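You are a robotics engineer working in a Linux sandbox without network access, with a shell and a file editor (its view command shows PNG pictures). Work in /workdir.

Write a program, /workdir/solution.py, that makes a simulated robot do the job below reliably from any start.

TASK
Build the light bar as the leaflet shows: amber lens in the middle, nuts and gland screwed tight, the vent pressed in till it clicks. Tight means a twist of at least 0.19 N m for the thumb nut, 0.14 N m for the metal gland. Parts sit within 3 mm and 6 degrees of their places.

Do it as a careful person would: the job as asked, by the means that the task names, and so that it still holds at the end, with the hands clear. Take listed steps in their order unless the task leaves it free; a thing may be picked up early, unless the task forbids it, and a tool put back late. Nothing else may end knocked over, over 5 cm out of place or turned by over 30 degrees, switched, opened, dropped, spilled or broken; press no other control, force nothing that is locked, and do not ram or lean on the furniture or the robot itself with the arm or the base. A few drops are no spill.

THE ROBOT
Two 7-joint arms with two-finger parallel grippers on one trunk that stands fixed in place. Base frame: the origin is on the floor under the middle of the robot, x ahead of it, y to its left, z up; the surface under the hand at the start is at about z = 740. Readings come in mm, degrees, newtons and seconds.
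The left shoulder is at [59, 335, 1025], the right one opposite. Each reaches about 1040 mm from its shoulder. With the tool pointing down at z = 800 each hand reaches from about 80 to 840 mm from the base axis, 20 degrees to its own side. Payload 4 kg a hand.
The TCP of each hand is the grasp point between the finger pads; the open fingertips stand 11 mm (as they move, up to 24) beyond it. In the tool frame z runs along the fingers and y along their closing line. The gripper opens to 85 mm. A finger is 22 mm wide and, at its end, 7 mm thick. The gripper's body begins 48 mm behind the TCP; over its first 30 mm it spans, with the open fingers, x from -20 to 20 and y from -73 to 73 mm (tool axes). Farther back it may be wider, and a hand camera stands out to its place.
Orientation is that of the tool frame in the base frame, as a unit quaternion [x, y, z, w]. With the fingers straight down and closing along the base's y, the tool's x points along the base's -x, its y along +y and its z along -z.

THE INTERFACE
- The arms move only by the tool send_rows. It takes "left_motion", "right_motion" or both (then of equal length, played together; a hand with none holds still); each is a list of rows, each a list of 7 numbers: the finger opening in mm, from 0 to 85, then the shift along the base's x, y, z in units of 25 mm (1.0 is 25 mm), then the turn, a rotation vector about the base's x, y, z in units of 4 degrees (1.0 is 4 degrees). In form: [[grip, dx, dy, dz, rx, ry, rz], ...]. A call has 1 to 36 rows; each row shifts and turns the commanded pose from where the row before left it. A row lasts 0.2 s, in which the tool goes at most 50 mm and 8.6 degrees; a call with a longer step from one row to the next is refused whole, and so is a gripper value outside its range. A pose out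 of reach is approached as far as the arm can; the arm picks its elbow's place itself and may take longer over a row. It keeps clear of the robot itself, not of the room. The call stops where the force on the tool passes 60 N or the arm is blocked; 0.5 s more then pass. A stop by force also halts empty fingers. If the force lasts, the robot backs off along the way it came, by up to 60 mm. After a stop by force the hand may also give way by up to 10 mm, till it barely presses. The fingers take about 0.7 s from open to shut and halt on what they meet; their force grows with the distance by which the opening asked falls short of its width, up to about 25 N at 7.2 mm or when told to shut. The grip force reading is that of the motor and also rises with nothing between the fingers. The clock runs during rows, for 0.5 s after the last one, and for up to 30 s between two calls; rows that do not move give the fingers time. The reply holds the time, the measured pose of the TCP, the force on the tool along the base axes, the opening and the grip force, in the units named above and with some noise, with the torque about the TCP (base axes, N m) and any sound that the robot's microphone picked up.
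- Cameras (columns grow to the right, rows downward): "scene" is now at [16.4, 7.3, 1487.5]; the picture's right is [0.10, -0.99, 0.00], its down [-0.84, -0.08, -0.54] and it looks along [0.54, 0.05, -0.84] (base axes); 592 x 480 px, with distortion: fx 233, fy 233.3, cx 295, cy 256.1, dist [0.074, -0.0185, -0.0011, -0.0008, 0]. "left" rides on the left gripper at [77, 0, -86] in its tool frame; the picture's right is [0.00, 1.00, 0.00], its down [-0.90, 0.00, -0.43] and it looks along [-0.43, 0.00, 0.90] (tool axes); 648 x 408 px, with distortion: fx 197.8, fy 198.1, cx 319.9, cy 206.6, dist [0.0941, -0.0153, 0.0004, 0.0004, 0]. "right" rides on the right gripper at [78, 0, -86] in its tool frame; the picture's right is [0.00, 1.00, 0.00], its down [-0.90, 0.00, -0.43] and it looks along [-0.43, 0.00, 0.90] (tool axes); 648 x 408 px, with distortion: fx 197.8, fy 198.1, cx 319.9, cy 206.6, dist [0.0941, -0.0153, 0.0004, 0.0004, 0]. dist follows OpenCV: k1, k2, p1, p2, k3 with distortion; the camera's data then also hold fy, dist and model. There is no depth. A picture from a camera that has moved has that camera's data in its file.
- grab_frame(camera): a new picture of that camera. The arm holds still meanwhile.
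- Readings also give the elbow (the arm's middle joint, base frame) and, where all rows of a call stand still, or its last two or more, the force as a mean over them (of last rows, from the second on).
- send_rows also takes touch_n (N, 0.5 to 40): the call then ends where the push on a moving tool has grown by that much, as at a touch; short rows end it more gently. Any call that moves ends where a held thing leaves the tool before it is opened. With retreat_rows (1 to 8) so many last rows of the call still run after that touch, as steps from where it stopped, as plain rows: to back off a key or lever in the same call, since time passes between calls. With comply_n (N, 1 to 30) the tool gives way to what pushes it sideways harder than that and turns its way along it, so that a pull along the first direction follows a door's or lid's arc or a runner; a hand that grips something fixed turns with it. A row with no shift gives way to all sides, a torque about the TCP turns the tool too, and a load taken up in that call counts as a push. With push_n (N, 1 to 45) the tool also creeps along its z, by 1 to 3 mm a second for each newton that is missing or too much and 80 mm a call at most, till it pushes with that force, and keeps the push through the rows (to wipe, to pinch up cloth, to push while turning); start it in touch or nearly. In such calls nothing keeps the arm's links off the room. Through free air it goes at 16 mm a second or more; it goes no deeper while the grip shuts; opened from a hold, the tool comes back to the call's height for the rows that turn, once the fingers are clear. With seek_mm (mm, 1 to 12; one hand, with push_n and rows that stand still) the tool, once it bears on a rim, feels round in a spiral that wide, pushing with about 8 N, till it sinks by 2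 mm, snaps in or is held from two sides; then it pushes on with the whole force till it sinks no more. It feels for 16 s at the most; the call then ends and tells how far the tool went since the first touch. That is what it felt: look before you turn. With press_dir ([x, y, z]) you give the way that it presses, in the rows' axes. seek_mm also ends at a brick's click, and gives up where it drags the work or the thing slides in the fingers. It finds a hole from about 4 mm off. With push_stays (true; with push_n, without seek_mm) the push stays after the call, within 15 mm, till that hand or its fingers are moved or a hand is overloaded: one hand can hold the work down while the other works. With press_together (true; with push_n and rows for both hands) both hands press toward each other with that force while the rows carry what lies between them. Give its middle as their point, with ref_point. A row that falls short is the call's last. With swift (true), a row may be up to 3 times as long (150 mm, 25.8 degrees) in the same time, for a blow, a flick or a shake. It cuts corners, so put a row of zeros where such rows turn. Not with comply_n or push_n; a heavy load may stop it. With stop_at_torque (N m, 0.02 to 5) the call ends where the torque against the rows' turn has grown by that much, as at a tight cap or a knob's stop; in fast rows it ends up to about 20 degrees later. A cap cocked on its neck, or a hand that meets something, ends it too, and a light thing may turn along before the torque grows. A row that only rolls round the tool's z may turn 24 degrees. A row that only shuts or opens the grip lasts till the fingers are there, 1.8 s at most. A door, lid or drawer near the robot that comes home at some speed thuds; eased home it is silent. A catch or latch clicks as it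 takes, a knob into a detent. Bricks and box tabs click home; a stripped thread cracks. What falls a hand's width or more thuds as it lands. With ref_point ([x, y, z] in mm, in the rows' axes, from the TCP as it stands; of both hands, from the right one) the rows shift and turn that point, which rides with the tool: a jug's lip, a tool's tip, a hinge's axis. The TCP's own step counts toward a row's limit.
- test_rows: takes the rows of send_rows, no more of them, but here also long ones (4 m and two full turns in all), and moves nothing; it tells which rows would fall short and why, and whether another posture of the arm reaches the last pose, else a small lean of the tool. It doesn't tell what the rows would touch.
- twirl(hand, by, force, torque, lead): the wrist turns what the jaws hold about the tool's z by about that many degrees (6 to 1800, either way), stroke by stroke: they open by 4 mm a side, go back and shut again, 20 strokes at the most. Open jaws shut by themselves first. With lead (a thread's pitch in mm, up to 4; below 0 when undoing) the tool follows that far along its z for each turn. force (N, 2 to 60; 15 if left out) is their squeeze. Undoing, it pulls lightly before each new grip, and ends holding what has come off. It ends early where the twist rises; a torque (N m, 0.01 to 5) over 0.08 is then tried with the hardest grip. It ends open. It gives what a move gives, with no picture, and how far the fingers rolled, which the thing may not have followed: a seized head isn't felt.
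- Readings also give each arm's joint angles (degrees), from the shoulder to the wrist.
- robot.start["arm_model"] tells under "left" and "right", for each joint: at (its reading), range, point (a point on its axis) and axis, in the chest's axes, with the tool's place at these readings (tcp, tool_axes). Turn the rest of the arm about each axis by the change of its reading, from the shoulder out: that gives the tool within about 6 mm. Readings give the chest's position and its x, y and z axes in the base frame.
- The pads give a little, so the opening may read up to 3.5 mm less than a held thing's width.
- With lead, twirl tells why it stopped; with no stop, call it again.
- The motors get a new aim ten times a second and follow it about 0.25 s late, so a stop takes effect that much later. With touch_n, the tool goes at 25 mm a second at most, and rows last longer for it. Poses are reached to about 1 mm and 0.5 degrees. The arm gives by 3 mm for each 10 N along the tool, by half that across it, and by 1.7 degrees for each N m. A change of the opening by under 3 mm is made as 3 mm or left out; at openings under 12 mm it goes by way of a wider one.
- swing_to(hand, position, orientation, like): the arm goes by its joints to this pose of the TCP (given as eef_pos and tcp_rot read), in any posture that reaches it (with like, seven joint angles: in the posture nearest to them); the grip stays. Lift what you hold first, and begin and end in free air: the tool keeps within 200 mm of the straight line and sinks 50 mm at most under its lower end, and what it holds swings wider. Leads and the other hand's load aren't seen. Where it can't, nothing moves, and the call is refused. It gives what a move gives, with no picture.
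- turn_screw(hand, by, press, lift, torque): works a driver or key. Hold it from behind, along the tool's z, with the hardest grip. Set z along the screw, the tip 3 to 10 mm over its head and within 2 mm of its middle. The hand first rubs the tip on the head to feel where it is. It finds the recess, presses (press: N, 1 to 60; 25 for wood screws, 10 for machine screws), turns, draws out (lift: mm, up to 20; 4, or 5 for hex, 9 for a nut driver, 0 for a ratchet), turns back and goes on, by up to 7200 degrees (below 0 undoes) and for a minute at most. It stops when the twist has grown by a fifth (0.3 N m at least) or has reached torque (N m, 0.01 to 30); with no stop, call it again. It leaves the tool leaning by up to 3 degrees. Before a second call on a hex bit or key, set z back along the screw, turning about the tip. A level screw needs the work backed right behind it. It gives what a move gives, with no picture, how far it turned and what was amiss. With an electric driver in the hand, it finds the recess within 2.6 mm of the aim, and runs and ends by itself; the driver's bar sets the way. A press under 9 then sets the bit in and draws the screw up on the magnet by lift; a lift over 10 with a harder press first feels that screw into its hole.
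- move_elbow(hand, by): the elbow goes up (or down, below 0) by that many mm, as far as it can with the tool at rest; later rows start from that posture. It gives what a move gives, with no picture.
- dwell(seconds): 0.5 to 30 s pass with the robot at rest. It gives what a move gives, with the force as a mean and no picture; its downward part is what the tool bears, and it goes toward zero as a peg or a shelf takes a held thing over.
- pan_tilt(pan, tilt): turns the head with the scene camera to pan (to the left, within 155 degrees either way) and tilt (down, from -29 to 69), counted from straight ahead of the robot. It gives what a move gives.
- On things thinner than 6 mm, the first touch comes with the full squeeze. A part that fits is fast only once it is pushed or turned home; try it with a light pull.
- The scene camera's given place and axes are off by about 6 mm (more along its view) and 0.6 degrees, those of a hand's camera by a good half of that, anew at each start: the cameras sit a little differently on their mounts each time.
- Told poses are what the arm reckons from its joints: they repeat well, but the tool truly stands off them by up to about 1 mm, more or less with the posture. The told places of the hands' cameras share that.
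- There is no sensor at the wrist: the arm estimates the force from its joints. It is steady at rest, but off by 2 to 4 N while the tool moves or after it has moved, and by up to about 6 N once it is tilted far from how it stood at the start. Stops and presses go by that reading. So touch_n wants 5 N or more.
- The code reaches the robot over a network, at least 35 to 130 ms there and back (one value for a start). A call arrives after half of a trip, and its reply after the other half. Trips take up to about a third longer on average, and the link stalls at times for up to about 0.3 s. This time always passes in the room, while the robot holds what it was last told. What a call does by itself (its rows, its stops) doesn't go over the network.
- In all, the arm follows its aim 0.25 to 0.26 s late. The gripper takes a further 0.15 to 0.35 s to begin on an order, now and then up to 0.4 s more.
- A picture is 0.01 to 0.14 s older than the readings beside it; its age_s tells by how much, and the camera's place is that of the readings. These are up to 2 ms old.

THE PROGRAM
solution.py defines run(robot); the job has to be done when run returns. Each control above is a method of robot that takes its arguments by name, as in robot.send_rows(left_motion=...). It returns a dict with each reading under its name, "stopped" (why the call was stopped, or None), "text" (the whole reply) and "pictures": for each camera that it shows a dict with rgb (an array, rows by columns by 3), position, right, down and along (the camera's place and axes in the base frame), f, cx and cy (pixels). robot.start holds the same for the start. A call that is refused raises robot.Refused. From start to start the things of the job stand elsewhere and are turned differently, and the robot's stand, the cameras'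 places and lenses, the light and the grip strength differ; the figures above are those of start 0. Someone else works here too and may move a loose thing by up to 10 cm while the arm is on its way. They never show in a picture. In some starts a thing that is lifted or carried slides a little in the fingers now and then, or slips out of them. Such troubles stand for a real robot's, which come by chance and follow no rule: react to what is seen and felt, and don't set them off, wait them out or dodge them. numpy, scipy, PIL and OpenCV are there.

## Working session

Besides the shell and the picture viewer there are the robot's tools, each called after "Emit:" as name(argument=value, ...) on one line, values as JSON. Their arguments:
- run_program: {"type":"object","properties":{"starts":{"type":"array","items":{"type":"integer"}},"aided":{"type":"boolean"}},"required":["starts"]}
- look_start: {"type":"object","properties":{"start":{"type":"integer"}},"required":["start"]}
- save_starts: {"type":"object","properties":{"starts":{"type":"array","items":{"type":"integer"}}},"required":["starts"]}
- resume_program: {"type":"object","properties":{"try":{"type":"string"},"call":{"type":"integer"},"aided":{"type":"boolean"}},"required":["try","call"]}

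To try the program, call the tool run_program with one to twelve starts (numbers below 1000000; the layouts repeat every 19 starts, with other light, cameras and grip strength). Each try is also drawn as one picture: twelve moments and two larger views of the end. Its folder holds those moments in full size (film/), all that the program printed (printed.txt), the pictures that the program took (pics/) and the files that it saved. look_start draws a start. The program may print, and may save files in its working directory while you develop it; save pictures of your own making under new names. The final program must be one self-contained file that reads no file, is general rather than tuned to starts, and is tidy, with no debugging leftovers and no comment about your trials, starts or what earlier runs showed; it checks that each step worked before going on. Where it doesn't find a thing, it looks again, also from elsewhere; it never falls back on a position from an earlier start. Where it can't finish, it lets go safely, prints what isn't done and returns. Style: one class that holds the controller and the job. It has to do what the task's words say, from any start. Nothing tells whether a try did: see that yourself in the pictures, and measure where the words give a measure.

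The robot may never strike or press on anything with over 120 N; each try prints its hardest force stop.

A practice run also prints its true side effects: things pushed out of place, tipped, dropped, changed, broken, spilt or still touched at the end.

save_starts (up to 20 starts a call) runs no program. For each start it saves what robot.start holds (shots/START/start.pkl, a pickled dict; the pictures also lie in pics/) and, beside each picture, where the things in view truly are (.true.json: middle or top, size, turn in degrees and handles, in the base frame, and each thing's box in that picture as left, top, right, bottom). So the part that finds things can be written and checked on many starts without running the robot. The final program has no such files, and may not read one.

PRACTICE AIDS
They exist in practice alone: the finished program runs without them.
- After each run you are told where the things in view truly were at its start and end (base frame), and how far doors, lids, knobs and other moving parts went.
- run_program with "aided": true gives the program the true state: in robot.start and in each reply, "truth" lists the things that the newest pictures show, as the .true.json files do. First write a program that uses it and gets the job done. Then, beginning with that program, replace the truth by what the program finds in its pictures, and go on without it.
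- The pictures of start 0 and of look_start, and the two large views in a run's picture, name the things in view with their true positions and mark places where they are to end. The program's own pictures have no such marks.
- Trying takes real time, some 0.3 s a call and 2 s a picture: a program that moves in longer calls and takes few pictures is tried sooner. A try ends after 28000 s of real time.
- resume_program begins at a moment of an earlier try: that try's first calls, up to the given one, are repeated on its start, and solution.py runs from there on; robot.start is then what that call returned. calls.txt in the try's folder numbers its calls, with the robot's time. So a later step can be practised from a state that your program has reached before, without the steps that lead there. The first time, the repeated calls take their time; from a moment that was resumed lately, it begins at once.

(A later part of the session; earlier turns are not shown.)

```bash
cd /workdir && cat dev/c_job.py
```

```text
# The leaflet, and what an arm can do

# The height of the base's plate, of the gasket's rack and of safe travel, and where the cover sits along the base.
PLATE, RACK, TRAVEL, COVER = 23.5, 12., 130., -31.2
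# How high above a thing's foot the fingertips take it, how wide it is there if not as wide as all over, and its top.
TIPS = dict(driver=7., module=1.5, cup=15., flood=7., amber=7., gasket=-7., hood=22., nut=8., vent=11., gland=13.)
WAISTS = dict(hood=56., gland=26.)
TOPS = dict(base=24., gasket=16., hood=42.)
# A thread's pitch, the twist that tightens it, the stroke that there is room for, and how many strokes run free.
THREADS = dict(nut=Item(pitch=1., twist=.28, stroke=70., free=23),
               gland=Item(pitch=1.5, twist=.22, stroke=120., free=7))
# Where the camera hangs to look over the table: x, y and the tool's yaw.
OUTLOOKS = [(430, 130, 0), (430, 400, 0), (690, 330, 0), (690, -330, 0), (430, -400, 0), (430, -130, 0),
            (640, -30, 0), (560, -450, -50), (390, -220, 70), (390, 220, -70), (560, 480, 50), (760, 420, 30),
            (760, -420, -30)]
# The cells of the maps of the table.
GROUND = np.stack(np.meshgrid(np.arange(200, 1100, 2.), np.arange(-800, 800, 2.), 0., indexing='ij'), -1)[:, :, 0]
# The sideways offsets at which a part is tried in its place.
NUDGES = [(0, 0), (-1.3, 0), (1.3, 0), (0, 1.3), (0, -1.3), (-2.6, 0), (2.6, 0),
          *itertools.product((-1.5, 1.5), repeat=2)]


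def seat(kind, x, y=0., z=0., rim=0., yaw=0.):
    """A place on the base: z above its plate, rim how much higher the part first meets it, yaw that of the tool."""
    return Item(kind=kind, at=np.array([x, y, PLATE + z]), rim=rim, yaw=yaw, hand=None, spun=False)


def leaflet():
    lamps = (-57.2, -10.2, 36.8)
    return ([seat('driver', -104.1, rim=9)] + [seat('module', x, rim=9) for x in lamps]
            + [seat('cup', x, z=2, rim=7.5) for x in lamps]
            + [seat(kind, x, z=22, rim=5) for kind, x in zip(('flood', 'amber', 'flood'), lamps)]
            + [seat('gasket', COVER, rim=14.6), seat('hood', COVER, z=4, rim=10.6)]
            + [seat('nut', COVER + x, y, 14.2, 6, 20 * np.sign(x * y)) for x, y in np.array(STUDS)[[0, 3, 1, 2]]]
            + [seat('gland', *GLAND_HOLE, z=-1, rim=2), seat('vent', *VENT_HOLE, z=-6.5, rim=6.5, yaw=90)])


def cells(grid, points):
    """What a map of the table holds at these points."""
    index = np.clip((points[..., :2] - GROUND[0, 0, :2]) / 2 + .5, 0, np.array(grid.shape) - 1).astype(int)
    return grid[index[..., 0], index[..., 1]]


def hull(opening):
    """Points on the underside of the hand, in the tool's frame."""
    half, tip = opening / 2, tip_reach(opening)
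    return np.array([(x, side * (half + y), tip) for x in (-12, -6, 0, 6, 12) for y in (0, 4.5, 9) for side in (1, -1)]
                    + [(x, side * (half + y), tip - 40) for x in (-14, 14) for y in (20, 33) for side in (1, -1)]
                    + [(x, y, -62) for x in (50, 104) for y in (-25, 25)]
                    + [(x, y, z) for x, y in ((-45, 0), (-30, 35), (-30, -35)) for z in (-85, -130, -190)])


def strain(hand, pos, rot):
    """How awkward a pose is for an arm; infinite where it is out of reach."""
    arm = pos + rot @ WRIST_AT - hand.shoulder
    length, twist = np.linalg.norm(arm), abs(wrap(heading(rot) - bearing(arm)))
    if not 295 < length < 722 or twist > 145:
        return np.inf
    corner = np.arccos((length ** 2 + FOREARM ** 2 - UPPER_ARM ** 2) / (2 * FOREARM * length))
    pitch = corner - np.arcsin(arm[2] / length)
    bend = -rot[:, 2] @ (arm * FLAT / np.linalg.norm(arm[:2]) * np.sin(pitch) + UP * np.cos(pitch))
    cramp = max(0, length - 680, 340 - length, 430 - np.linalg.norm(arm + 2 * hand.shoulder * (0, 1, 0)))
    return cramp / 10 + twist / 60 + 10 * max(0, .35 - bend) if bend > .1 else np.inf


def flipped(hand):
    """Whether the shoulder or the forearm has rolled over, which leaves the arm less room to turn."""
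    return hand.joints[1] < -25 or abs(hand.joints[4]) > 100


def clash(hand, maps, pos, rot, opening):
    """How badly a hand would run into what stands on the table."""
    points = pos + hull(opening) @ rot.T
    close, near = (cells(heights, points) - (points[:, 2] - hand.table - 3) for heights in maps)
    return 8. * np.sum(close > 3) + .5 * np.sum(near > 3)


def holding(hand, thing, yaw, lean=0., tilt=0.):
    """A grasp: the tool's pose, and where the thing then sits in the tool's frame.

    A fallen part that is taken with the tool leaning toward its top is held as the pose that it is turned into.
    """
    kind, spec, level, rot = thing.kind, KINDS[thing.kind], tool(yaw, lean), tool(yaw, lean, tilt)
    length, width, _ = spec.size
    width = length if spec.period and abs(wrap(yaw - thing.yaw, 180)) > 45 else WAISTS.get(part_of(kind), width)
    pose, foot = rz(thing.yaw if spec.period else yaw), np.zeros(3)
    if kind in FALLEN:
        kind = spec.then if lean == -30 and (yaw == thing.yaw or not spec.period) else kind
        turn = spec.tilt - getattr(KINDS[kind], 'tilt', 0)
        depth = min((HEADS[each] - 1.5 - 11 * abs(np.sin(slant))) / np.cos(slant)
                    for each, slant in zip((thing.kind, kind), np.radians([lean, lean + turn])))
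        pose = pose @ spin([0, turn, 0])
        tips = UP * HEADS[thing.kind] + level[:, 2] * min(depth, 9)
        foot = UP * HEADS[thing.kind] - pose[:, 2] * HEADS[kind]
    else:
        sag = 11 * np.sin(np.radians(lean))
        tips = UP * (max(TIPS[kind], hand.table + 1 - thing.pos[2]) + abs(sag)) + rz(yaw)[:, 0] * sag
    load = Item(kind=kind, width=width, drop=0., under=max(0, -tips[2]), rot=level.T @ pose,
                at=level.T @ (foot - tips) + UP * tip_reach(width))
    pos = thing.pos + tips - rot[:, 2] * tip_reach(width)
    return Item(hand=hand, pos=pos, rot=rot, load=load, opening=min(85, width + 14))


def setting(load, foot, yaw):
    """The tool's pose that stands a held thing on a spot."""
    rot = rz(yaw) @ load.rot.T
    return foot + UP * load.drop - rot @ load.at, rot


class Setback(Exception):
    """A step that didn't work and may be tried again."""


class LightBar:
    """The controller and the job.

    leads are places where a part may lie, long holds the measured poses of the base, the gasket and the hood, and
    ground tells for each cell of the table whether it was seen free (1) or taken (-1). leeway grows with the setbacks
    of a step and lets poorer matches in the pictures pass.
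    """

    def __init__(self, robot):
        self.robot = robot
        self.hands = [Item(name=name, shoulder=at, mount=np.zeros(6), table=740., load=None, parked=False)
                      for name, at in SHOULDERS.items()]
        self.snapped = False
        self.read(robot.start)
        for hand in self.hands:
            self.resync(hand)
            picture = robot.start['pictures'][hand.name]
            hand.lever = camera_axes(picture) @ (picture['position'] - hand.pos)
            hand.opening = 85.
        self.ground = np.zeros(GROUND.shape[:2], np.int8)
        self.outlooks = itertools.cycle(OUTLOOKS)
        self.leads, self.long, self.todo, self.done = [], {}, leaflet(), []
        self.failed_grasps, self.retries, self.leeway = [], 0, 0.

    # Moving

    def read(self, reply):
        self.reply, self.clock = reply, reply.get('clock', getattr(self, 'clock', 0))  #dbg
        self.snapped |= 'snap' in reply.get('text', '')
        for line in reply.get('text', '').split('\n'):  #dbg
            if line.startswith('heard'): print('   ', line)  #dbg
        for hand in self.hands:
            if hand.name + '_eef_pos' in reply:
                hand.pos = np.array(reply[hand.name + '_eef_pos'], float)
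                hand.rot = Rotation.from_quat(reply[hand.name + '_tcp_rot']).as_matrix()
                hand.width, hand.force = reply[hand.name + '_grip_width'], reply[hand.name + '_force'][2]
                hand.joints = reply[hand.name + '_joint angles']
        return reply

    def resync(self, hand):
        """Takes the pose that was reached as the commanded one; its yaw counts on past half a turn."""
        ahead = bearing(hand.pos + hand.rot @ WRIST_AT - hand.shoulder) - np.sign(hand.shoulder[1]) * hand.joints[6]
        hand.aim = (hand.pos, hand.rot, ahead + wrap(heading(hand.rot) - ahead))

    def make_room(self, hand):
        """Only one arm at a time is out over the table."""
        if hand.parked:
            for other in self.hands:
                self.park(other)

    def rows(self, hand, poses, step, turn, trim=0.):
        """Rows through the poses that keep the wrist from winding up; trim makes up for part of the last error."""
        pos, rot, yaw = hand.aim
        pos, rot, rows = pos + trim * (hand.pos - pos), spin(trim * angles(hand.rot @ rot.T)) @ rot, []
        for goal, goal_rot in poses:
            ahead = bearing(goal + goal_rot @ WRIST_AT - hand.shoulder)
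            swing = wrap(heading(goal_rot) - yaw)
            if abs(yaw + swing - ahead) > 170:
                swing = ahead + wrap(heading(goal_rot) - ahead) - yaw
            rest = angles(rz(-swing) @ goal_rot @ rot.T)
            count = int(max(np.linalg.norm(goal - pos) / step, (abs(swing) + np.linalg.norm(rest)) / turn)) + 1
            stages = [rz(swing * k) @ spin(rest * k) for k in np.linspace(0, 1, count + 1)]
            rows += [[float(hand.opening), *((goal - pos) / count / 25).tolist(), *(angles(b @ a.T) / 4).tolist()]
                     for a, b in zip(stages, stages[1:])]
            pos, rot, yaw = goal, goal_rot, yaw + swing
        return rows, (pos, rot, yaw)

    def can_go(self, hand, *poses):
        self.make_room(hand)
        rows, _ = self.rows(hand, poses, 400, 60)
        try:
            text = self.robot.test_rows(**{hand.name + '_motion': rows})['text']
        except self.robot.Refused:
            return False
        if 'fall short' in text: print('   no:', hand.name, poses[-1][0].round(), round(heading(poses[-1][1])), text[-150:])  #dbg
        return 'fall short' not in text

    def send(self, hand, rows, **guards):
        for first in range(0, len(rows), 36):
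            reply = self.read(self.robot.send_rows(**{hand.name + '_motion': rows[first:first + 36]}, **guards))
            if stopped := reply['stopped']:
                print('   stop at', hand.pos, round(self.clock), hand.width)  #dbg
                self.resync(hand)
                raise Setback(f'the {hand.name} hand was stopped: {stopped}')

    def go(self, hand, *poses, step=40., trim=0., hold=0, give=12., **guards):
        self.make_room(hand)
        hand.parked = False
        rows, hand.aim = self.rows(hand, poses, step, 8., trim)
        self.send(hand, rows + [[float(hand.opening), 0, 0, 0, 0, 0, 0]] * hold, **guards)
        if np.linalg.norm(hand.pos - hand.aim[0]) > give:
            print('   short', hand.pos, hand.aim[0], hand.joints)  #dbg
            self.resync(hand)
            raise Setback(f'the {hand.name} hand fell short')

    def grip(self, hand, opening):
        hand.opening = opening
        self.send(hand, [[float(opening), 0, 0, 0, 0, 0, 0]])

    def above(self, hand, pos, rot, height):
        """The pose raised to a height, and drawn toward the shoulder where the arm needs that."""
        pos = pos * FLAT + UP * max(height, pos[2])
        arm = pos + rot @ WRIST_AT - hand.shoulder
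        spare = np.sqrt(724 ** 2 - arm[2] ** 2) / np.linalg.norm(arm[:2])
        return pos - arm * FLAT * max(0, 1 - spare), rot

    def route(self, hand, pos, rot, start=None):
        """Up, across at a safe height, and down."""
        here, here_rot = start or hand.aim[:2]
        height = max(hand.table + TRAVEL, min(here[2], pos[2]))
        rise = [(here + UP * 25, here_rot)] if here[2] < height - 40 else []
        return rise + [self.above(hand, here, here_rot, height), self.above(hand, pos, rot, height), (pos, rot)]

    def park(self, hand):
        """Takes a hand to the side, and there brings its arm back to its usual posture."""
        if hand.parked:
            return
        pos, rot = np.array([380., np.sign(hand.shoulder[1]) * 540, 1000.]), tool(0)
        if flipped(hand) and not hand.load:
            with contextlib.suppress(Setback):
                self.go(hand, *self.route(hand, pos, rot)[:-2], (pos, tool(heading(hand.rot))))
        else:
            self.go(hand, *self.route(hand, pos, rot))
        if (flipped(hand) or np.abs(np.subtract(hand.joints, POSTURE)).max() > 45) and not hand.load:
            print('   unflip', hand.name, hand.joints)  #dbg
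            self.read(self.robot.swing_to(hand=hand.name, position=pos.tolist(), like=POSTURE,
                                          orientation=Rotation.from_matrix(rot).as_quat().tolist()))
            print('   unflipped', hand.pos, hand.joints)  #dbg
            self.resync(hand)
        hand.parked = True

    def sink(self, hand, pos, rot, rim):
        """Lowers the tool toward a pose in small steps till it bears; returns how far above the pose that is."""
        self.go(hand, (pos + UP * (rim + 5), rot), step=5, trim=1, hold=2, touch_n=10)
        free = hand.force
        for height in np.arange(rim + 3.5, -9, -1.5):
            self.go(hand, (pos + UP * height, rot), trim=.6 * (height > rim and hand.force - free < 2.5), hold=2)
            if hand.force - free > 5:
                return hand.pos[2] - pos[2]
        return -np.inf

    # Seeing

    def look(self, hand):
        """A picture of a hand's camera, placed by the TCP's reading so that seeing and moving share one frame."""
        picture = self.read(self.robot.grab_frame(camera=hand.name))['pictures'][hand.name]
        axes = camera_axes(picture)
        view = remount(Item(rgb=picture['rgb'].astype(np.float32), pos=hand.pos + axes.T @ hand.lever, rot=axes,
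                            tool_pos=hand.pos, tool_rot=hand.rot,
                            **{key: picture[key] for key in ('f', 'fy', 'cx', 'cy', 'dist')}), hand.mount)
        view.hidden = view.fingers = finger_mask(view, hand)
        if hand.load:
            length, width, top = KINDS[hand.load.kind].size
            box = np.array(list(itertools.product((-length / 2 - 4, length / 2 + 4), (-width / 2 - 4, width / 2 + 4),
                                                  (0, TOPS.get(hand.load.kind, top + 12)))))
            view.hidden = view.fingers | blot(view, hand.pos + (hand.load.at + box @ hand.load.rot.T) @ hand.rot.T)
        self.keep(hand, view, picture['rgb'])  #dbg
        balance(view, hand.table)
        return view

    def peer(self, hand, spot, height, yaw, leans=(15, 25, 35, 45, 0), maps=None):
        """A picture from straight above a spot, which also renews the map of the table; None if out of reach."""
        if flipped(hand) and not hand.load:
            self.park(hand)
        for rise, turn, lean in itertools.product((0, 30), (0, 60, -60, 110, -110), [None] if hand.load else leans):
< truncated lines 281-460 >
...0, 180)]
        return thing, min(grasps, key=lambda grasp: strain(hand, grasp.pos, grasp.rot))

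    def grasps(self, thing, step, first=None):
        """The ways to take a thing, best first; ready marks those that need no new grip for what comes next."""
        maps, spec, options = self.heights(thing), KINDS[thing.kind], []
        spacing = 15 if not spec.period else 90 if thing.kind in ('driver', 'module') else 180
        yaws = thing.yaw + np.arange(0, 360, spacing)
        leans = [0] if thing.kind == 'gasket' else [-30] * (thing.kind in FALLEN) + [-15, 0, 15, 30, 45]
        tilts = [0, 6, -6, 12, -12] if thing.kind == 'hood' else [0]
        for hand, yaw, lean, tilt in itertools.product(self.hands, yaws, leans, tilts):
            grasp = holding(hand, thing, yaw, lean, tilt)
            cost = strain(hand, grasp.pos, grasp.rot)
            if cost == np.inf:
                continue
            square = not spec.period or abs(wrap(yaw - thing.yaw, 180)) < 45
            upright = not tilt and 0 <= lean <= (0 if step.kind in ('nut', 'gland', 'vent') else 15)
            after = self.seating(hand, grasp.load, step)[0] if square and upright else np.inf
            if thing.kind in FALLEN:
                after = np.inf if grasp.load.kind == thing.kind else 0
            cost += sum(4 + 8 * (np.linalg.norm(angles(old.rot @ grasp.rot.T)) < 25)
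                        for old in self.failed_grasps if old.hand is hand and gap(old.pos, grasp.pos) < 40)
            grasp.ready = after < np.inf
            grasp.cost = (cost + min(after, 16) + clash(hand, maps, grasp.pos, grasp.rot, grasp.opening)
                          + abs(lean) * (.3 if grasp.ready else .1) + abs(tilt) + (hand is not first))
            options.append(grasp)
        return sorted(options, key=lambda grasp: grasp.cost)

    def spare_spot(self, hand, step):
        """A free spot and a yaw from where the held thing can be taken for what comes next; else where it came from."""
        load, base, maps, options = hand.load, self.long['base'], self.heights(), []
        room = 2 * ndimage.distance_transform_edt(maps[0] == 0)
        length, width, _ = KINDS[load.kind].size
        spine = np.linspace(width - length, length - width, 7)[:, None] / 2
        for spot in GROUND[::12, ::12][room[::12, ::12] > width / 2 + 25] + UP * hand.table:
            for yaw in np.arange(0, 360, 30.):
                pos, rot = setting(load, spot, yaw)
                cost = strain(hand, pos, rot)
                space = cells(room, spot + spine * rz(yaw)[:, 0]).min() - width / 2
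                if cost < np.inf and space > 25:
                    cost += gap(spot, hand.pos) / 150 + max(0, 60 - space) / 8
                    cost += min(max(0, gap(spot, other.shoulder) - 640, 360 - gap(spot, other.shoulder)) / 5
                                + 50 * (gap(base.pos + base.rot @ step.at, other.shoulder) > 710)
                                for other in self.hands)
                    options.append((cost, spot, yaw))
        for _, spot, yaw in sorted(options, key=lambda option: option[0]):
            if clash(hand, maps, *setting(load, spot, yaw), load.width + 14) < 1:
                ways = self.grasps(Item(kind=load.kind, pos=spot, yaw=yaw), step, hand)
                if ways and ways[0].ready and self.can_go(hand, *self.route(hand, *setting(load, spot, yaw))):
                    return spot, yaw
        return load.origin

    # Handling

    def take(self, thing, grasp):
        hand, pos, rot, load = grasp.hand, grasp.pos, grasp.rot, grasp.load
        hand.opening = grasp.opening
        self.remember(thing.pos)
        self.failed_grasps.append(grasp)
        self.go(hand, *self.route(hand, pos - rot[:, 2] * (40 if thing.kind == 'gasket' else 35), rot), hold=2)
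        if thing.kind not in FALLEN and beyond(self.long['base'], thing.pos) > 0:
            now = measure(self.look(hand), thing)
            print('   hover', (now.pos - thing.pos).round(1), round(now.yaw - thing.yaw, 1), round(now.share, 2))  #dbg
            if gap(now.pos, thing.pos) > 6 or now.share < KINDS[thing.kind].share / 2:
                raise Setback(f'the {thing.kind} has moved')
        if thing.kind == 'gasket':
            self.go(hand, (pos + UP * 18, rot), trim=1, hold=2)
            self.go(hand, (pos + UP * 15, rot), trim=.7, hold=2)
            self.go(hand, (pos, rot), trim=.5, step=1.5, hold=1, touch_n=7)
        else:
            self.go(hand, (pos - rot[:, 2] * 3, rot), trim=1, hold=1, touch_n=9)
            self.go(hand, (pos, rot), trim=.7, hold=1)
        self.grip(hand, load.width - (14 if part_of(thing.kind) in WAISTS else 10))
        load.at = load.at + rot.T @ (pos - hand.pos) * (1, 0, 1)
        print('   took', thing.kind, 'err', (rot.T @ (hand.pos - pos)).round(1), 'width', hand.width)  #dbg
        if abs(hand.width - load.width) > 6:
            self.release(hand)
            raise Setback(f'the {thing.kind} is not between the fingers')
        self.failed_grasps.pop()
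        hand.load, load.origin = load, (thing.pos, bearing(rot @ load.rot[:, 0]))
        load.view = self.look(hand)
        if thing.kind == 'nut':
            load.at += hand.rot.T @ offset(load.view, NUT_TOP, hand.pos + hand.rot @ load.at)
        self.leads = [lead for lead in self.leads if gap(lead.pos, thing.pos) > 25]
        self.long.pop(thing.kind, None)
        self.go(hand, (pos + UP * 25, rot), step=12, hold=1)
        self.check_load(hand)

    def check_load(self, hand):
        if hand.width < hand.load.width - 6:
            raise Setback(f'the {hand.load.kind} has slipped out')

    def release(self, hand):
        width, hand.load = hand.width, None
        self.grip(hand, min(85, width + 9))
        pos, rot, _ = hand.aim
        self.go(hand, (pos - rot[:, 2] * 30 + UP * 5, rot), step=12)

    def set_aside(self, hand, step):
        """Puts the held thing down on free table; returns where."""
        spot, yaw = self.spare_spot(hand, step)
        self.peer(hand, spot, 235, heading(setting(hand.load, spot, yaw)[1]))
        spot, yaw = self.spare_spot(hand, step)
        pos, rot = setting(hand.load, spot, yaw)
        print('   aside', spot.round(), yaw, round(heading(rot)))  #dbg
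        self.go(hand, *self.route(hand, pos + UP * 25, rot), hold=1)
        self.check_load(hand)
        with contextlib.suppress(Setback):
            self.sink(hand, pos, rot, 8)
        print('   set down at', (hand.pos - pos).round(1))  #dbg
        thing = Item(kind=hand.load.kind, pos=spot, yaw=yaw)
        self.remember(spot)
        self.release(hand)
        return thing

    def fetch(self, step):
        """Gets a part into a hand in the grip that it is seated with; returns that hand."""
        thing = self.find(step.kind)
        hand = self.nearest_hand(thing.pos)
        for _ in range(10):
            for grasp in self.grasps(thing, step, hand)[:25]:
                if self.can_go(grasp.hand, *self.route(grasp.hand, grasp.pos, grasp.rot)):
                    break
                self.failed_grasps.append(grasp)
            else:
                raise Setback(f'the {step.kind} is out of reach')
            print('   grasp', grasp.hand.name, round(heading(grasp.rot)), 'z', grasp.rot[:, 2].round(2), grasp.ready, round(grasp.cost, 1))  #dbg
            if grasp.hand is hand:
                self.take(thing, grasp)
                if grasp.ready and thing.kind not in FALLEN:
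                    return hand
                thing = self.set_aside(hand, step)
                hand = self.grasps(thing, step, hand)[0].hand
            else:
                hand = grasp.hand
            thing = self.inspect(hand, thing)
            if not thing:
                raise Setback(f'the {step.kind} is not where it was seen')
        raise Setback(f'the {step.kind} could not be taken')

    def place(self, hand, step):
        """Seats the held part; where it rides on its pins or studs, it is lifted and tried a little to the side."""
        load, self.snapped = hand.load, False
        foot, view = self.locate(hand, step)
        load.drop, yaw = slippage(view, load), self.seating(hand, load, step)[1]
        self.go(hand, *self.route(hand, *setting(load, foot + UP * (step.rim + 14), yaw)), hold=2)
        print('   drop', load.drop, end='')  #dbg
        view = self.look(hand)
        load.drop = slippage(view, load)
        print(' drop', load.drop)  #dbg
        self.check_load(hand)
        if step.kind == 'nut':
            foot = foot + offset(view, STUD, foot)
        if step.kind == 'nut' and not self.retries and INJECT and RNG.uniform() < INJECT:  #dbg
            miss = rz(RNG.uniform(0, 360))[:, 0] * RNG.uniform(1.5, 3.2); foot = foot + miss; print('   inject', miss)  #dbg
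        pos, rot = setting(load, foot, yaw)
        for nudge in NUDGES:
            height = self.sink(hand, pos + rot[:, :2] @ nudge * FLAT, rot, step.rim)
            print('   seat', nudge, round(height, 1), 'err', (hand.pos - pos).round(1), angles(hand.rot @ rot.T).round(1), round(hand.force, 1))  #dbg
            if -3.5 < height < min(3.5, step.rim / 2) + load.under:
                self.release(hand)
                self.confirm(hand, step)
                return
            self.go(hand, (pos + UP * (max(height, step.rim) + 9), rot))
            if height > step.rim + 3:
                break
        raise Setback(f'the {step.kind} does not go into its place')

    def confirm(self, hand, step):
        """Checks that a part that was let go over its place sits there; one that is stuck askew is taken off again."""
        if not any(self.shows(hand, step, height) for height in (235, 190)):
            if step.kind != 'gasket':
                self.take(*self.seated(hand, step))
            raise Setback(f'the {step.kind} is not in its place')
        step.hand = hand

    def straddle(self, hand, step):
        """Lowers the open fingers round a part that stands on its thread; returns that pose."""
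        _, grasp = self.seated(hand, step)
        pos, rot = grasp.pos, rz(THREADS[step.kind].stroke / 2) @ grasp.rot
        hand.opening = grasp.load.width + 11
        self.go(hand, *self.route(hand, pos + UP * 25, rot), hold=1)
        self.go(hand, (pos + UP * 3, rot), trim=1, hold=1, touch_n=9)
        self.go(hand, (pos, rot), trim=.7, hold=1)
        return pos, rot

    def screw(self, hand, step):
        """Runs a nut or the gland down its thread, then tightens it till the twist is reached twice in a row."""
        thread, width, stops = THREADS[step.kind], WAISTS.get(step.kind, KINDS[step.kind].size[1]), 0
        if not step.spun:
            self.straddle(hand, step)
            step.spun, count = True, int(np.ceil(thread.stroke / 20))
            self.send(hand, thread.free * [[opening, 0, 0, 0, 0, 0, way * turn / 4]
                                           for opening, way in ((width - 11, -1), (width + 9, 1))
                                           for turn in [0] + count * [thread.stroke / count]])
            self.locate(hand, step)
        pos, rot = self.straddle(hand, step)
        for _ in range(thread.free + 10):
            reply = self.read(self.robot.twirl(hand=hand.name, by=thread.stroke, force=30, torque=thread.twist,
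                                               lead=thread.pitch))
            self.resync(hand)
            hand.opening = hand.width
            print('   twirl', round(self.clock), (hand.pos - pos).round(1), hand.width, [l for l in reply['text'].split('\n') if l.startswith(('fingers', 'strokes', 'stopped'))])  #dbg
            if hand.width < width:
                step.hand, step.spun = None, False
                raise Setback(f'the {step.kind} is not on its thread')
            stops = stops + 1 if 'torque asked' in (reply['stopped'] or '') else 0
            if stops == 2:
                return
            self.go(hand, (pos, rot), hold=1)
        raise Setback(f'the {step.kind} does not get tight')

    def press(self, hand, step):
        """Presses the vent home with the shut fingers till it clicks."""
        _, grasp = self.seated(hand, step)
        pos, rot = grasp.pos + UP * (KINDS['vent'].size[2] - TIPS['vent']), grasp.rot
        hand.opening = 0.
        self.go(hand, *self.route(hand, pos + UP * 25, rot), hold=1)
        self.go(hand, (pos + UP * 9, rot), trim=1, hold=2)
        free = hand.force
        for height in np.arange(7., -34, -2.):
            if self.snapped or hand.force - free > 50:
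                break
            self.go(hand, (pos + UP * height, rot), hold=2, give=40)
            print('   press', height, (hand.pos - pos).round(1), round(hand.force - free, 1))  #dbg
        self.go(hand, (pos + UP * 30, rot))
        if not self.snapped:
            raise Setback('the vent has not clicked')

    # The job

    def find_base(self):
        for _ in range(6):
            self.survey()
        self.find('base')

    def build(self, step):
        if not step.hand:
            self.place(self.fetch(step), step)
        elif 'hood' in self.done:
            self.locate(step.hand, step)
        if step.kind in THREADS:
            self.screw(step.hand, step)
        elif step.kind == 'vent':
            self.press(step.hand, step)

    def recover(self):
        """Leaves the hands empty and clear after a setback; a part that slipped out may have dropped into its place."""
        for hand in self.hands:
            if hand.load and hand.width > hand.load.width - 6:
                self.set_aside(hand, self.todo[0])
            elif hand.load:
                spot = hand.pos
                self.remember(spot)
                self.release(hand)
                if beyond(self.long['base'], spot) < 0:
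                    self.confirm(hand, self.todo[0])

    def attempt(self, action, *args):
        self.failed_grasps = []
        for self.retries in range(10):
            self.leeway = min(.06 * self.retries, .2)
            try:
                if self.retries:
                    self.recover()
                action(*args)
                return True
            except (Setback, self.robot.Refused) as why:
                print('Setback:', why)
        return False

    def run(self):
        going = (all(self.attempt(action, hand) for action in (self.park, self.calibrate) for hand in self.hands)
                 and self.attempt(self.find_base))
        while going and self.todo:
            print('STEP', self.todo[0].kind, self.todo[0].at[:2], round(self.clock))  #dbg
            going = self.attempt(self.build, self.todo[0])
            if going:
                self.done.append(self.todo.pop(0).kind)
        self.final()  #dbg
        self.attempt(self.recover)
        for hand in self.hands:
            self.attempt(self.park, hand)
        print('Not done: ' + ', '.join(step.kind for step in self.todo) if self.todo else 'The light bar is built.')


def run(robot):
    LightBar(robot).run()
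```

```bash
cd /workdir && sed -n 275,465p dev/c_job.py
```

```text
    def peer(self, hand, spot, height, yaw, leans=(15, 25, 35, 45, 0), maps=None):
        """A picture from straight above a spot, which also renews the map of the table; None if out of reach."""
        if flipped(hand) and not hand.load:
            self.park(hand)
        for rise, turn, lean in itertools.product((0, 30), (0, 60, -60, 110, -110), [None] if hand.load else leans):
            rot = rz(yaw + turn - heading(hand.load.rot.T)) @ hand.load.rot.T if hand.load else tool(yaw + turn, lean)
            pos = spot * FLAT + UP * (hand.table + height + rise) - rot @ CAMERA_AT
            clear = not maps or clash(hand, maps, pos, rot, 85) < 8
            if clear and strain(hand, pos, rot) < np.inf and self.can_go(hand, *self.route(hand, pos, rot)):
                break
        else:
            return None
        path = self.route(hand, pos, rot)
        if not hand.load:
            if hand.opening < 85 and hand.pos[2] < hand.table + 100:
                self.go(hand, *path[:-2])
                path = path[-2:]
            hand.opening = 85.
        self.go(hand, *path, hold=2)
        view = self.look(hand)
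        image, valid = sample(view, GROUND + UP * (hand.table + 4))
        valid &= np.linalg.norm((GROUND - view.pos)[..., :2], axis=2) < 1.1 * height
        table = ndimage.median_filter(classes(image, 2.)['table'], 3)
        self.ground[valid] = np.where(table, 1, -1)[valid]
        return view

    def heights(self, thing=None):
        """Maps of how high things stand on the table, a close one and one with a margin, without the given thing."""
        taken = cv2.morphologyEx(np.uint8(self.ground < 1), cv2.MORPH_CLOSE, disc(5))
        wide = cv2.dilate(cv2.morphologyEx(taken, cv2.MORPH_OPEN, disc(27)), disc(11)) & taken
        base = self.long['base']
        heights = np.where((wide > 0) & (GROUND[..., 0] > base.pos[0] + 130), 300, 28 * taken).astype(np.float32)
        for name, other in self.long.items():
            depth = beyond(other, GROUND)
            heights[depth < 40] = np.minimum(heights[depth < 40], TOPS[name])
            heights[depth < 0] = TOPS[name]
        heights[beyond(Item(kind='hood', pos=base.pos + base.rot[:, 0] * COVER, yaw=base.yaw), GROUND) < 0] = 66
        if thing:
            heights[beyond(thing, GROUND) < dict(driver=13, gasket=25, hood=25).get(thing.kind, 6)] = 0
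        return heights, cv2.dilate(heights, disc(7))

    def nearest_hand(self, spot):
        return min(self.hands, key=lambda hand: gap(spot, hand.shoulder))

    def sight(self, hand, view, part, middle, half):
        """The loose parts of a kind that a picture shows, upright or fallen over."""
        level = middle * FLAT + UP * (hand.table + RACK * (part == 'gasket'))
        kinds = [kind for kind in KINDS if part_of(kind) == part and KINDS[kind].looks]
        finds = [find for kind in kinds for find in scan(view, kind, level, half)]
        return [find for find in finds if all(beyond(thing, find.pos) > 0 for name, thing in self.long.items()
                                              if name in ('base', 'hood') and name != part)]

    def survey(self):
        x, y, yaw = next(self.outlooks)
        spot = np.array([x, y, 0.])
        hand = self.nearest_hand(spot)
        view = self.peer(hand, spot, 330, yaw, (25, 10, 40))
        for part in {'base', *(step.kind for step in self.todo)} if view else ():
            for find in self.sight(hand, view, part, spot, 420 if part in TOPS else 300):
                find.kind, find.alone = part, find.alone * (.7 if find.kind in FALLEN else 1)
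                twins = [lead for lead in self.leads if lead.kind == part and gap(lead.pos, find.pos) < 25]
                self.leads = [lead for lead in self.leads if not any(lead is twin for twin in twins)]
                self.leads.append(max(twins + [find], key=lambda lead: lead.alone))
                if part == 'hood' and find.alone > .75:
                    self.long.setdefault(part, find)

    def remember(self, spot, part=None):
        """Notes the first place to look for a part, by default the one that is next."""
        self.leads.append(Item(kind=part or self.todo[0].kind, pos=spot, yaw=0., alone=2.))

    def inspect(self, hand, lead):
        """Measures a thing from close above, and follows it if it has been moved; None if it isn't there."""
        part, long = part_of(lead.kind), lead.kind in TOPS
        for _ in range(3):
            if long:
                view = self.peer(hand, lead.pos, 230, 0)
            else:
                yaw = bearing(lead.pos - hand.shoulder) + (0, 50, -50)[self.retries % 3]
                view = self.peer(hand, lead.pos, 150 if part == 'gland' else 175, yaw, maps=self.heights(lead))
            finds = self.sight(hand, view, part, lead.pos, 260 if long else 130) if view else []
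            things = (measured(view, [find for find in finds if find.kind == part], self.leeway)
                      or measured(view, [find for find in finds if find.kind != part], self.leeway))
            print('   inspect', hand.name, lead.kind, lead.pos.round(), [f.kind for f in finds], [(t.kind, *t.pos.round(1), round(t.yaw, 1), round(t.share, 2)) for t in things])  #dbg
            if not things:
                return None
            lead = min(things, key=lambda thing: gap(thing.pos, lead.pos) / 50 - thing.share)
            if gap(lead.pos, view.pos) < 20:
                if long:
                    self.long[part] = lead
                return lead
        return None

    def find(self, part):
        """Follows up where a part was seen, and looks over the table from place after place, till it is measured."""
        tried = []
        for count in range(len(OUTLOOKS) + 1):
            least = .78 if count < 3 else .45 if count < 7 else 0
            while fair := [i for i, lead in enumerate(self.leads) if lead.kind == part and lead.alone > least
                           and all(gap(lead.pos, spot) > 15 for spot in tried)]:
                lead = self.leads.pop(max(fair, key=lambda i: self.leads[i].alone))
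                if thing := self.inspect(self.nearest_hand(lead.pos), lead):
                    return thing
                tried.append(lead.pos)
            self.survey()
        raise Setback(f'no {part} in sight')

    def overlook(self, hand, step, height=235):
        """A picture of the base from above a place on it."""
        base = self.long['base']
        view = self.peer(hand, base.pos + base.rot[:, 0] * step.at[0] * .7, height, 0, (0, 15, 30))
        if not view:
            raise Setback('the base is out of reach')
        return view

    def locate(self, hand, step):
        """Measures the base afresh; returns where a place on it is, and the picture."""
        base, edges, view = self.long['base'], KINDS['base'].edges, self.overlook(hand, step)
        cover = next((kind for kind in ('hood', 'gasket') if kind in self.done), None)
        if cover:
            plate, outline, free = edges[0], KINDS[cover].edges[0], edges[0].points[:, 0] > 115
            edges = [Item(**{**vars(plate), 'points': plate.points[free], 'normals': plate.normals[free]}), *edges[1:],
                     Item(**{**vars(outline), 'points': outline.points + (COVER, 0, PLATE + 4 * (cover == 'hood'))})]
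        starts = (base.pos * FLAT + UP * hand.table + shift * base.rot[:, 0] for shift in (0, 10, -10, 20, -20))
        fits = (fit(view, edges, start, base.rot, (6, 6, .3, 0, 0, 3), (6, 3, 1.5)) for start in starts)
        found = next(fits)
        if found.share < .75:
            found = max(found, *fits, key=lambda each: each.share)
        print('   base', hand.name, found.pos.round(1), round(found.yaw, 2), round(found.share, 2), found.hits)  #dbg
        if found.share < .5:
            self.remember(base.pos, 'base')
            self.find('base')
            raise Setback('the base is not where it was')
        self.long['base'] = Item(kind='base', **vars(found))
        return found.pos + found.rot @ step.at, view

    def shows(self, hand, step, height):
        """Whether the outline of a part is seen in its place; a nut also has to hide its bright stud."""
        base, spec, view = self.long['base'], KINDS[step.kind], self.overlook(hand, step, height)
        foot, slack = base.pos + base.rot @ step.at, (2, 2, 0, 0, 0, 3 * bool(spec.period))
        found = fit(view, spec.edges[:1], foot, base.rot, slack, (2, 1.5))
        print('   confirm', (found.pos - foot)[:2].round(1), round(found.share, 2))  #dbg
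        if step.kind == 'nut':
            return found.share > .45 - self.leeway and brightest(view, foot, 3) < -.15
        return found.share > (.3 if step.kind == 'cup' else .6)

    def calibrate(self, hand):
        """Finds how the camera sits on its mount, and the table's height, from views all round the gasket."""
        gasket = self.long.get('gasket') or self.find('gasket')
        hand.mount, fits = np.zeros(6), []
        for turn, height, lean in ((110, 260, 0), (110, 190, 20), (55, 190, -12), (0, 190, 0), (0, 270, 25),
                                   (-55, 190, -12), (-110, 190, 20), (-110, 260, 0)):
            view = self.peer(hand, gasket.pos, height, bearing(gasket.pos - hand.shoulder) + turn, [lean])
            if view and not flipped(hand):
                start, slack = fits[-1] if fits else gasket, (20, 20, 10, 1, 1, 10)
                fits.append(fit(view, KINDS['gasket'].edges, start.pos, rz(start.yaw), slack, (14, 7, 3, 1.5)))

        def errors(x):
            return np.concatenate([misfit(edge, x[6:9], rz(x[9]), remount(edge.view, x)) + x[10]
                                   for each in fits for edge in each.found] + [x[:6] / [10, 10, 10, 1, 1, 1]])

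        good = len(fits) > 3 and min(each.share for each in fits) > .7
        if good:
            answer = least_squares(errors, np.r_[np.zeros(6), fits[0].pos, fits[0].yaw, 0], loss='cauchy', f_scale=.5)
            print('   calibrate', hand.name, answer.x.round(2), np.percentile(abs(answer.fun), [50, 90]).round(2))  #dbg
            good = np.percentile(abs(answer.fun), 90) < 1.4
        if not good:
            self.long.pop('gasket', None)
            raise Setback(f'the views of the {hand.name} camera do not agree')
        hand.mount, hand.table = answer.x[:6], answer.x[8] - RACK
        self.long['gasket'] = Item(kind='gasket', pos=answer.x[6:9], yaw=answer.x[9])
        self.remember(answer.x[6:9], 'gasket')

    # Planning

    def seating(self, hand, load, step):
        """The easier of the two yaws that a held part can be seated at, with the strain of it."""
        base = self.long['base']
        return min((strain(hand, *setting(load, base.pos + base.rot @ step.at, yaw)), yaw)
                   for yaw in base.yaw + step.yaw + np.array([0, 180]))

    def seated(self, hand, step):
        """A part as it sits in its place, and the easier of the two grasps that put it there."""
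        base = self.long['base']
        thing = Item(kind=step.kind, pos=base.pos + base.rot @ step.at, yaw=base.yaw)
        grasps = [holding(hand, thing, base.yaw + step.yaw + turn) for turn in (0, 180)]
        return thing, min(grasps, key=lambda grasp: strain(hand, grasp.pos, grasp.rot))

    def grasps(self, thing, step, first=None):
        """The ways to take a thing, best first; ready marks those that need no new grip for what comes next."""
        maps, spec, options = self.heights(thing), KINDS[thing.kind], []
```

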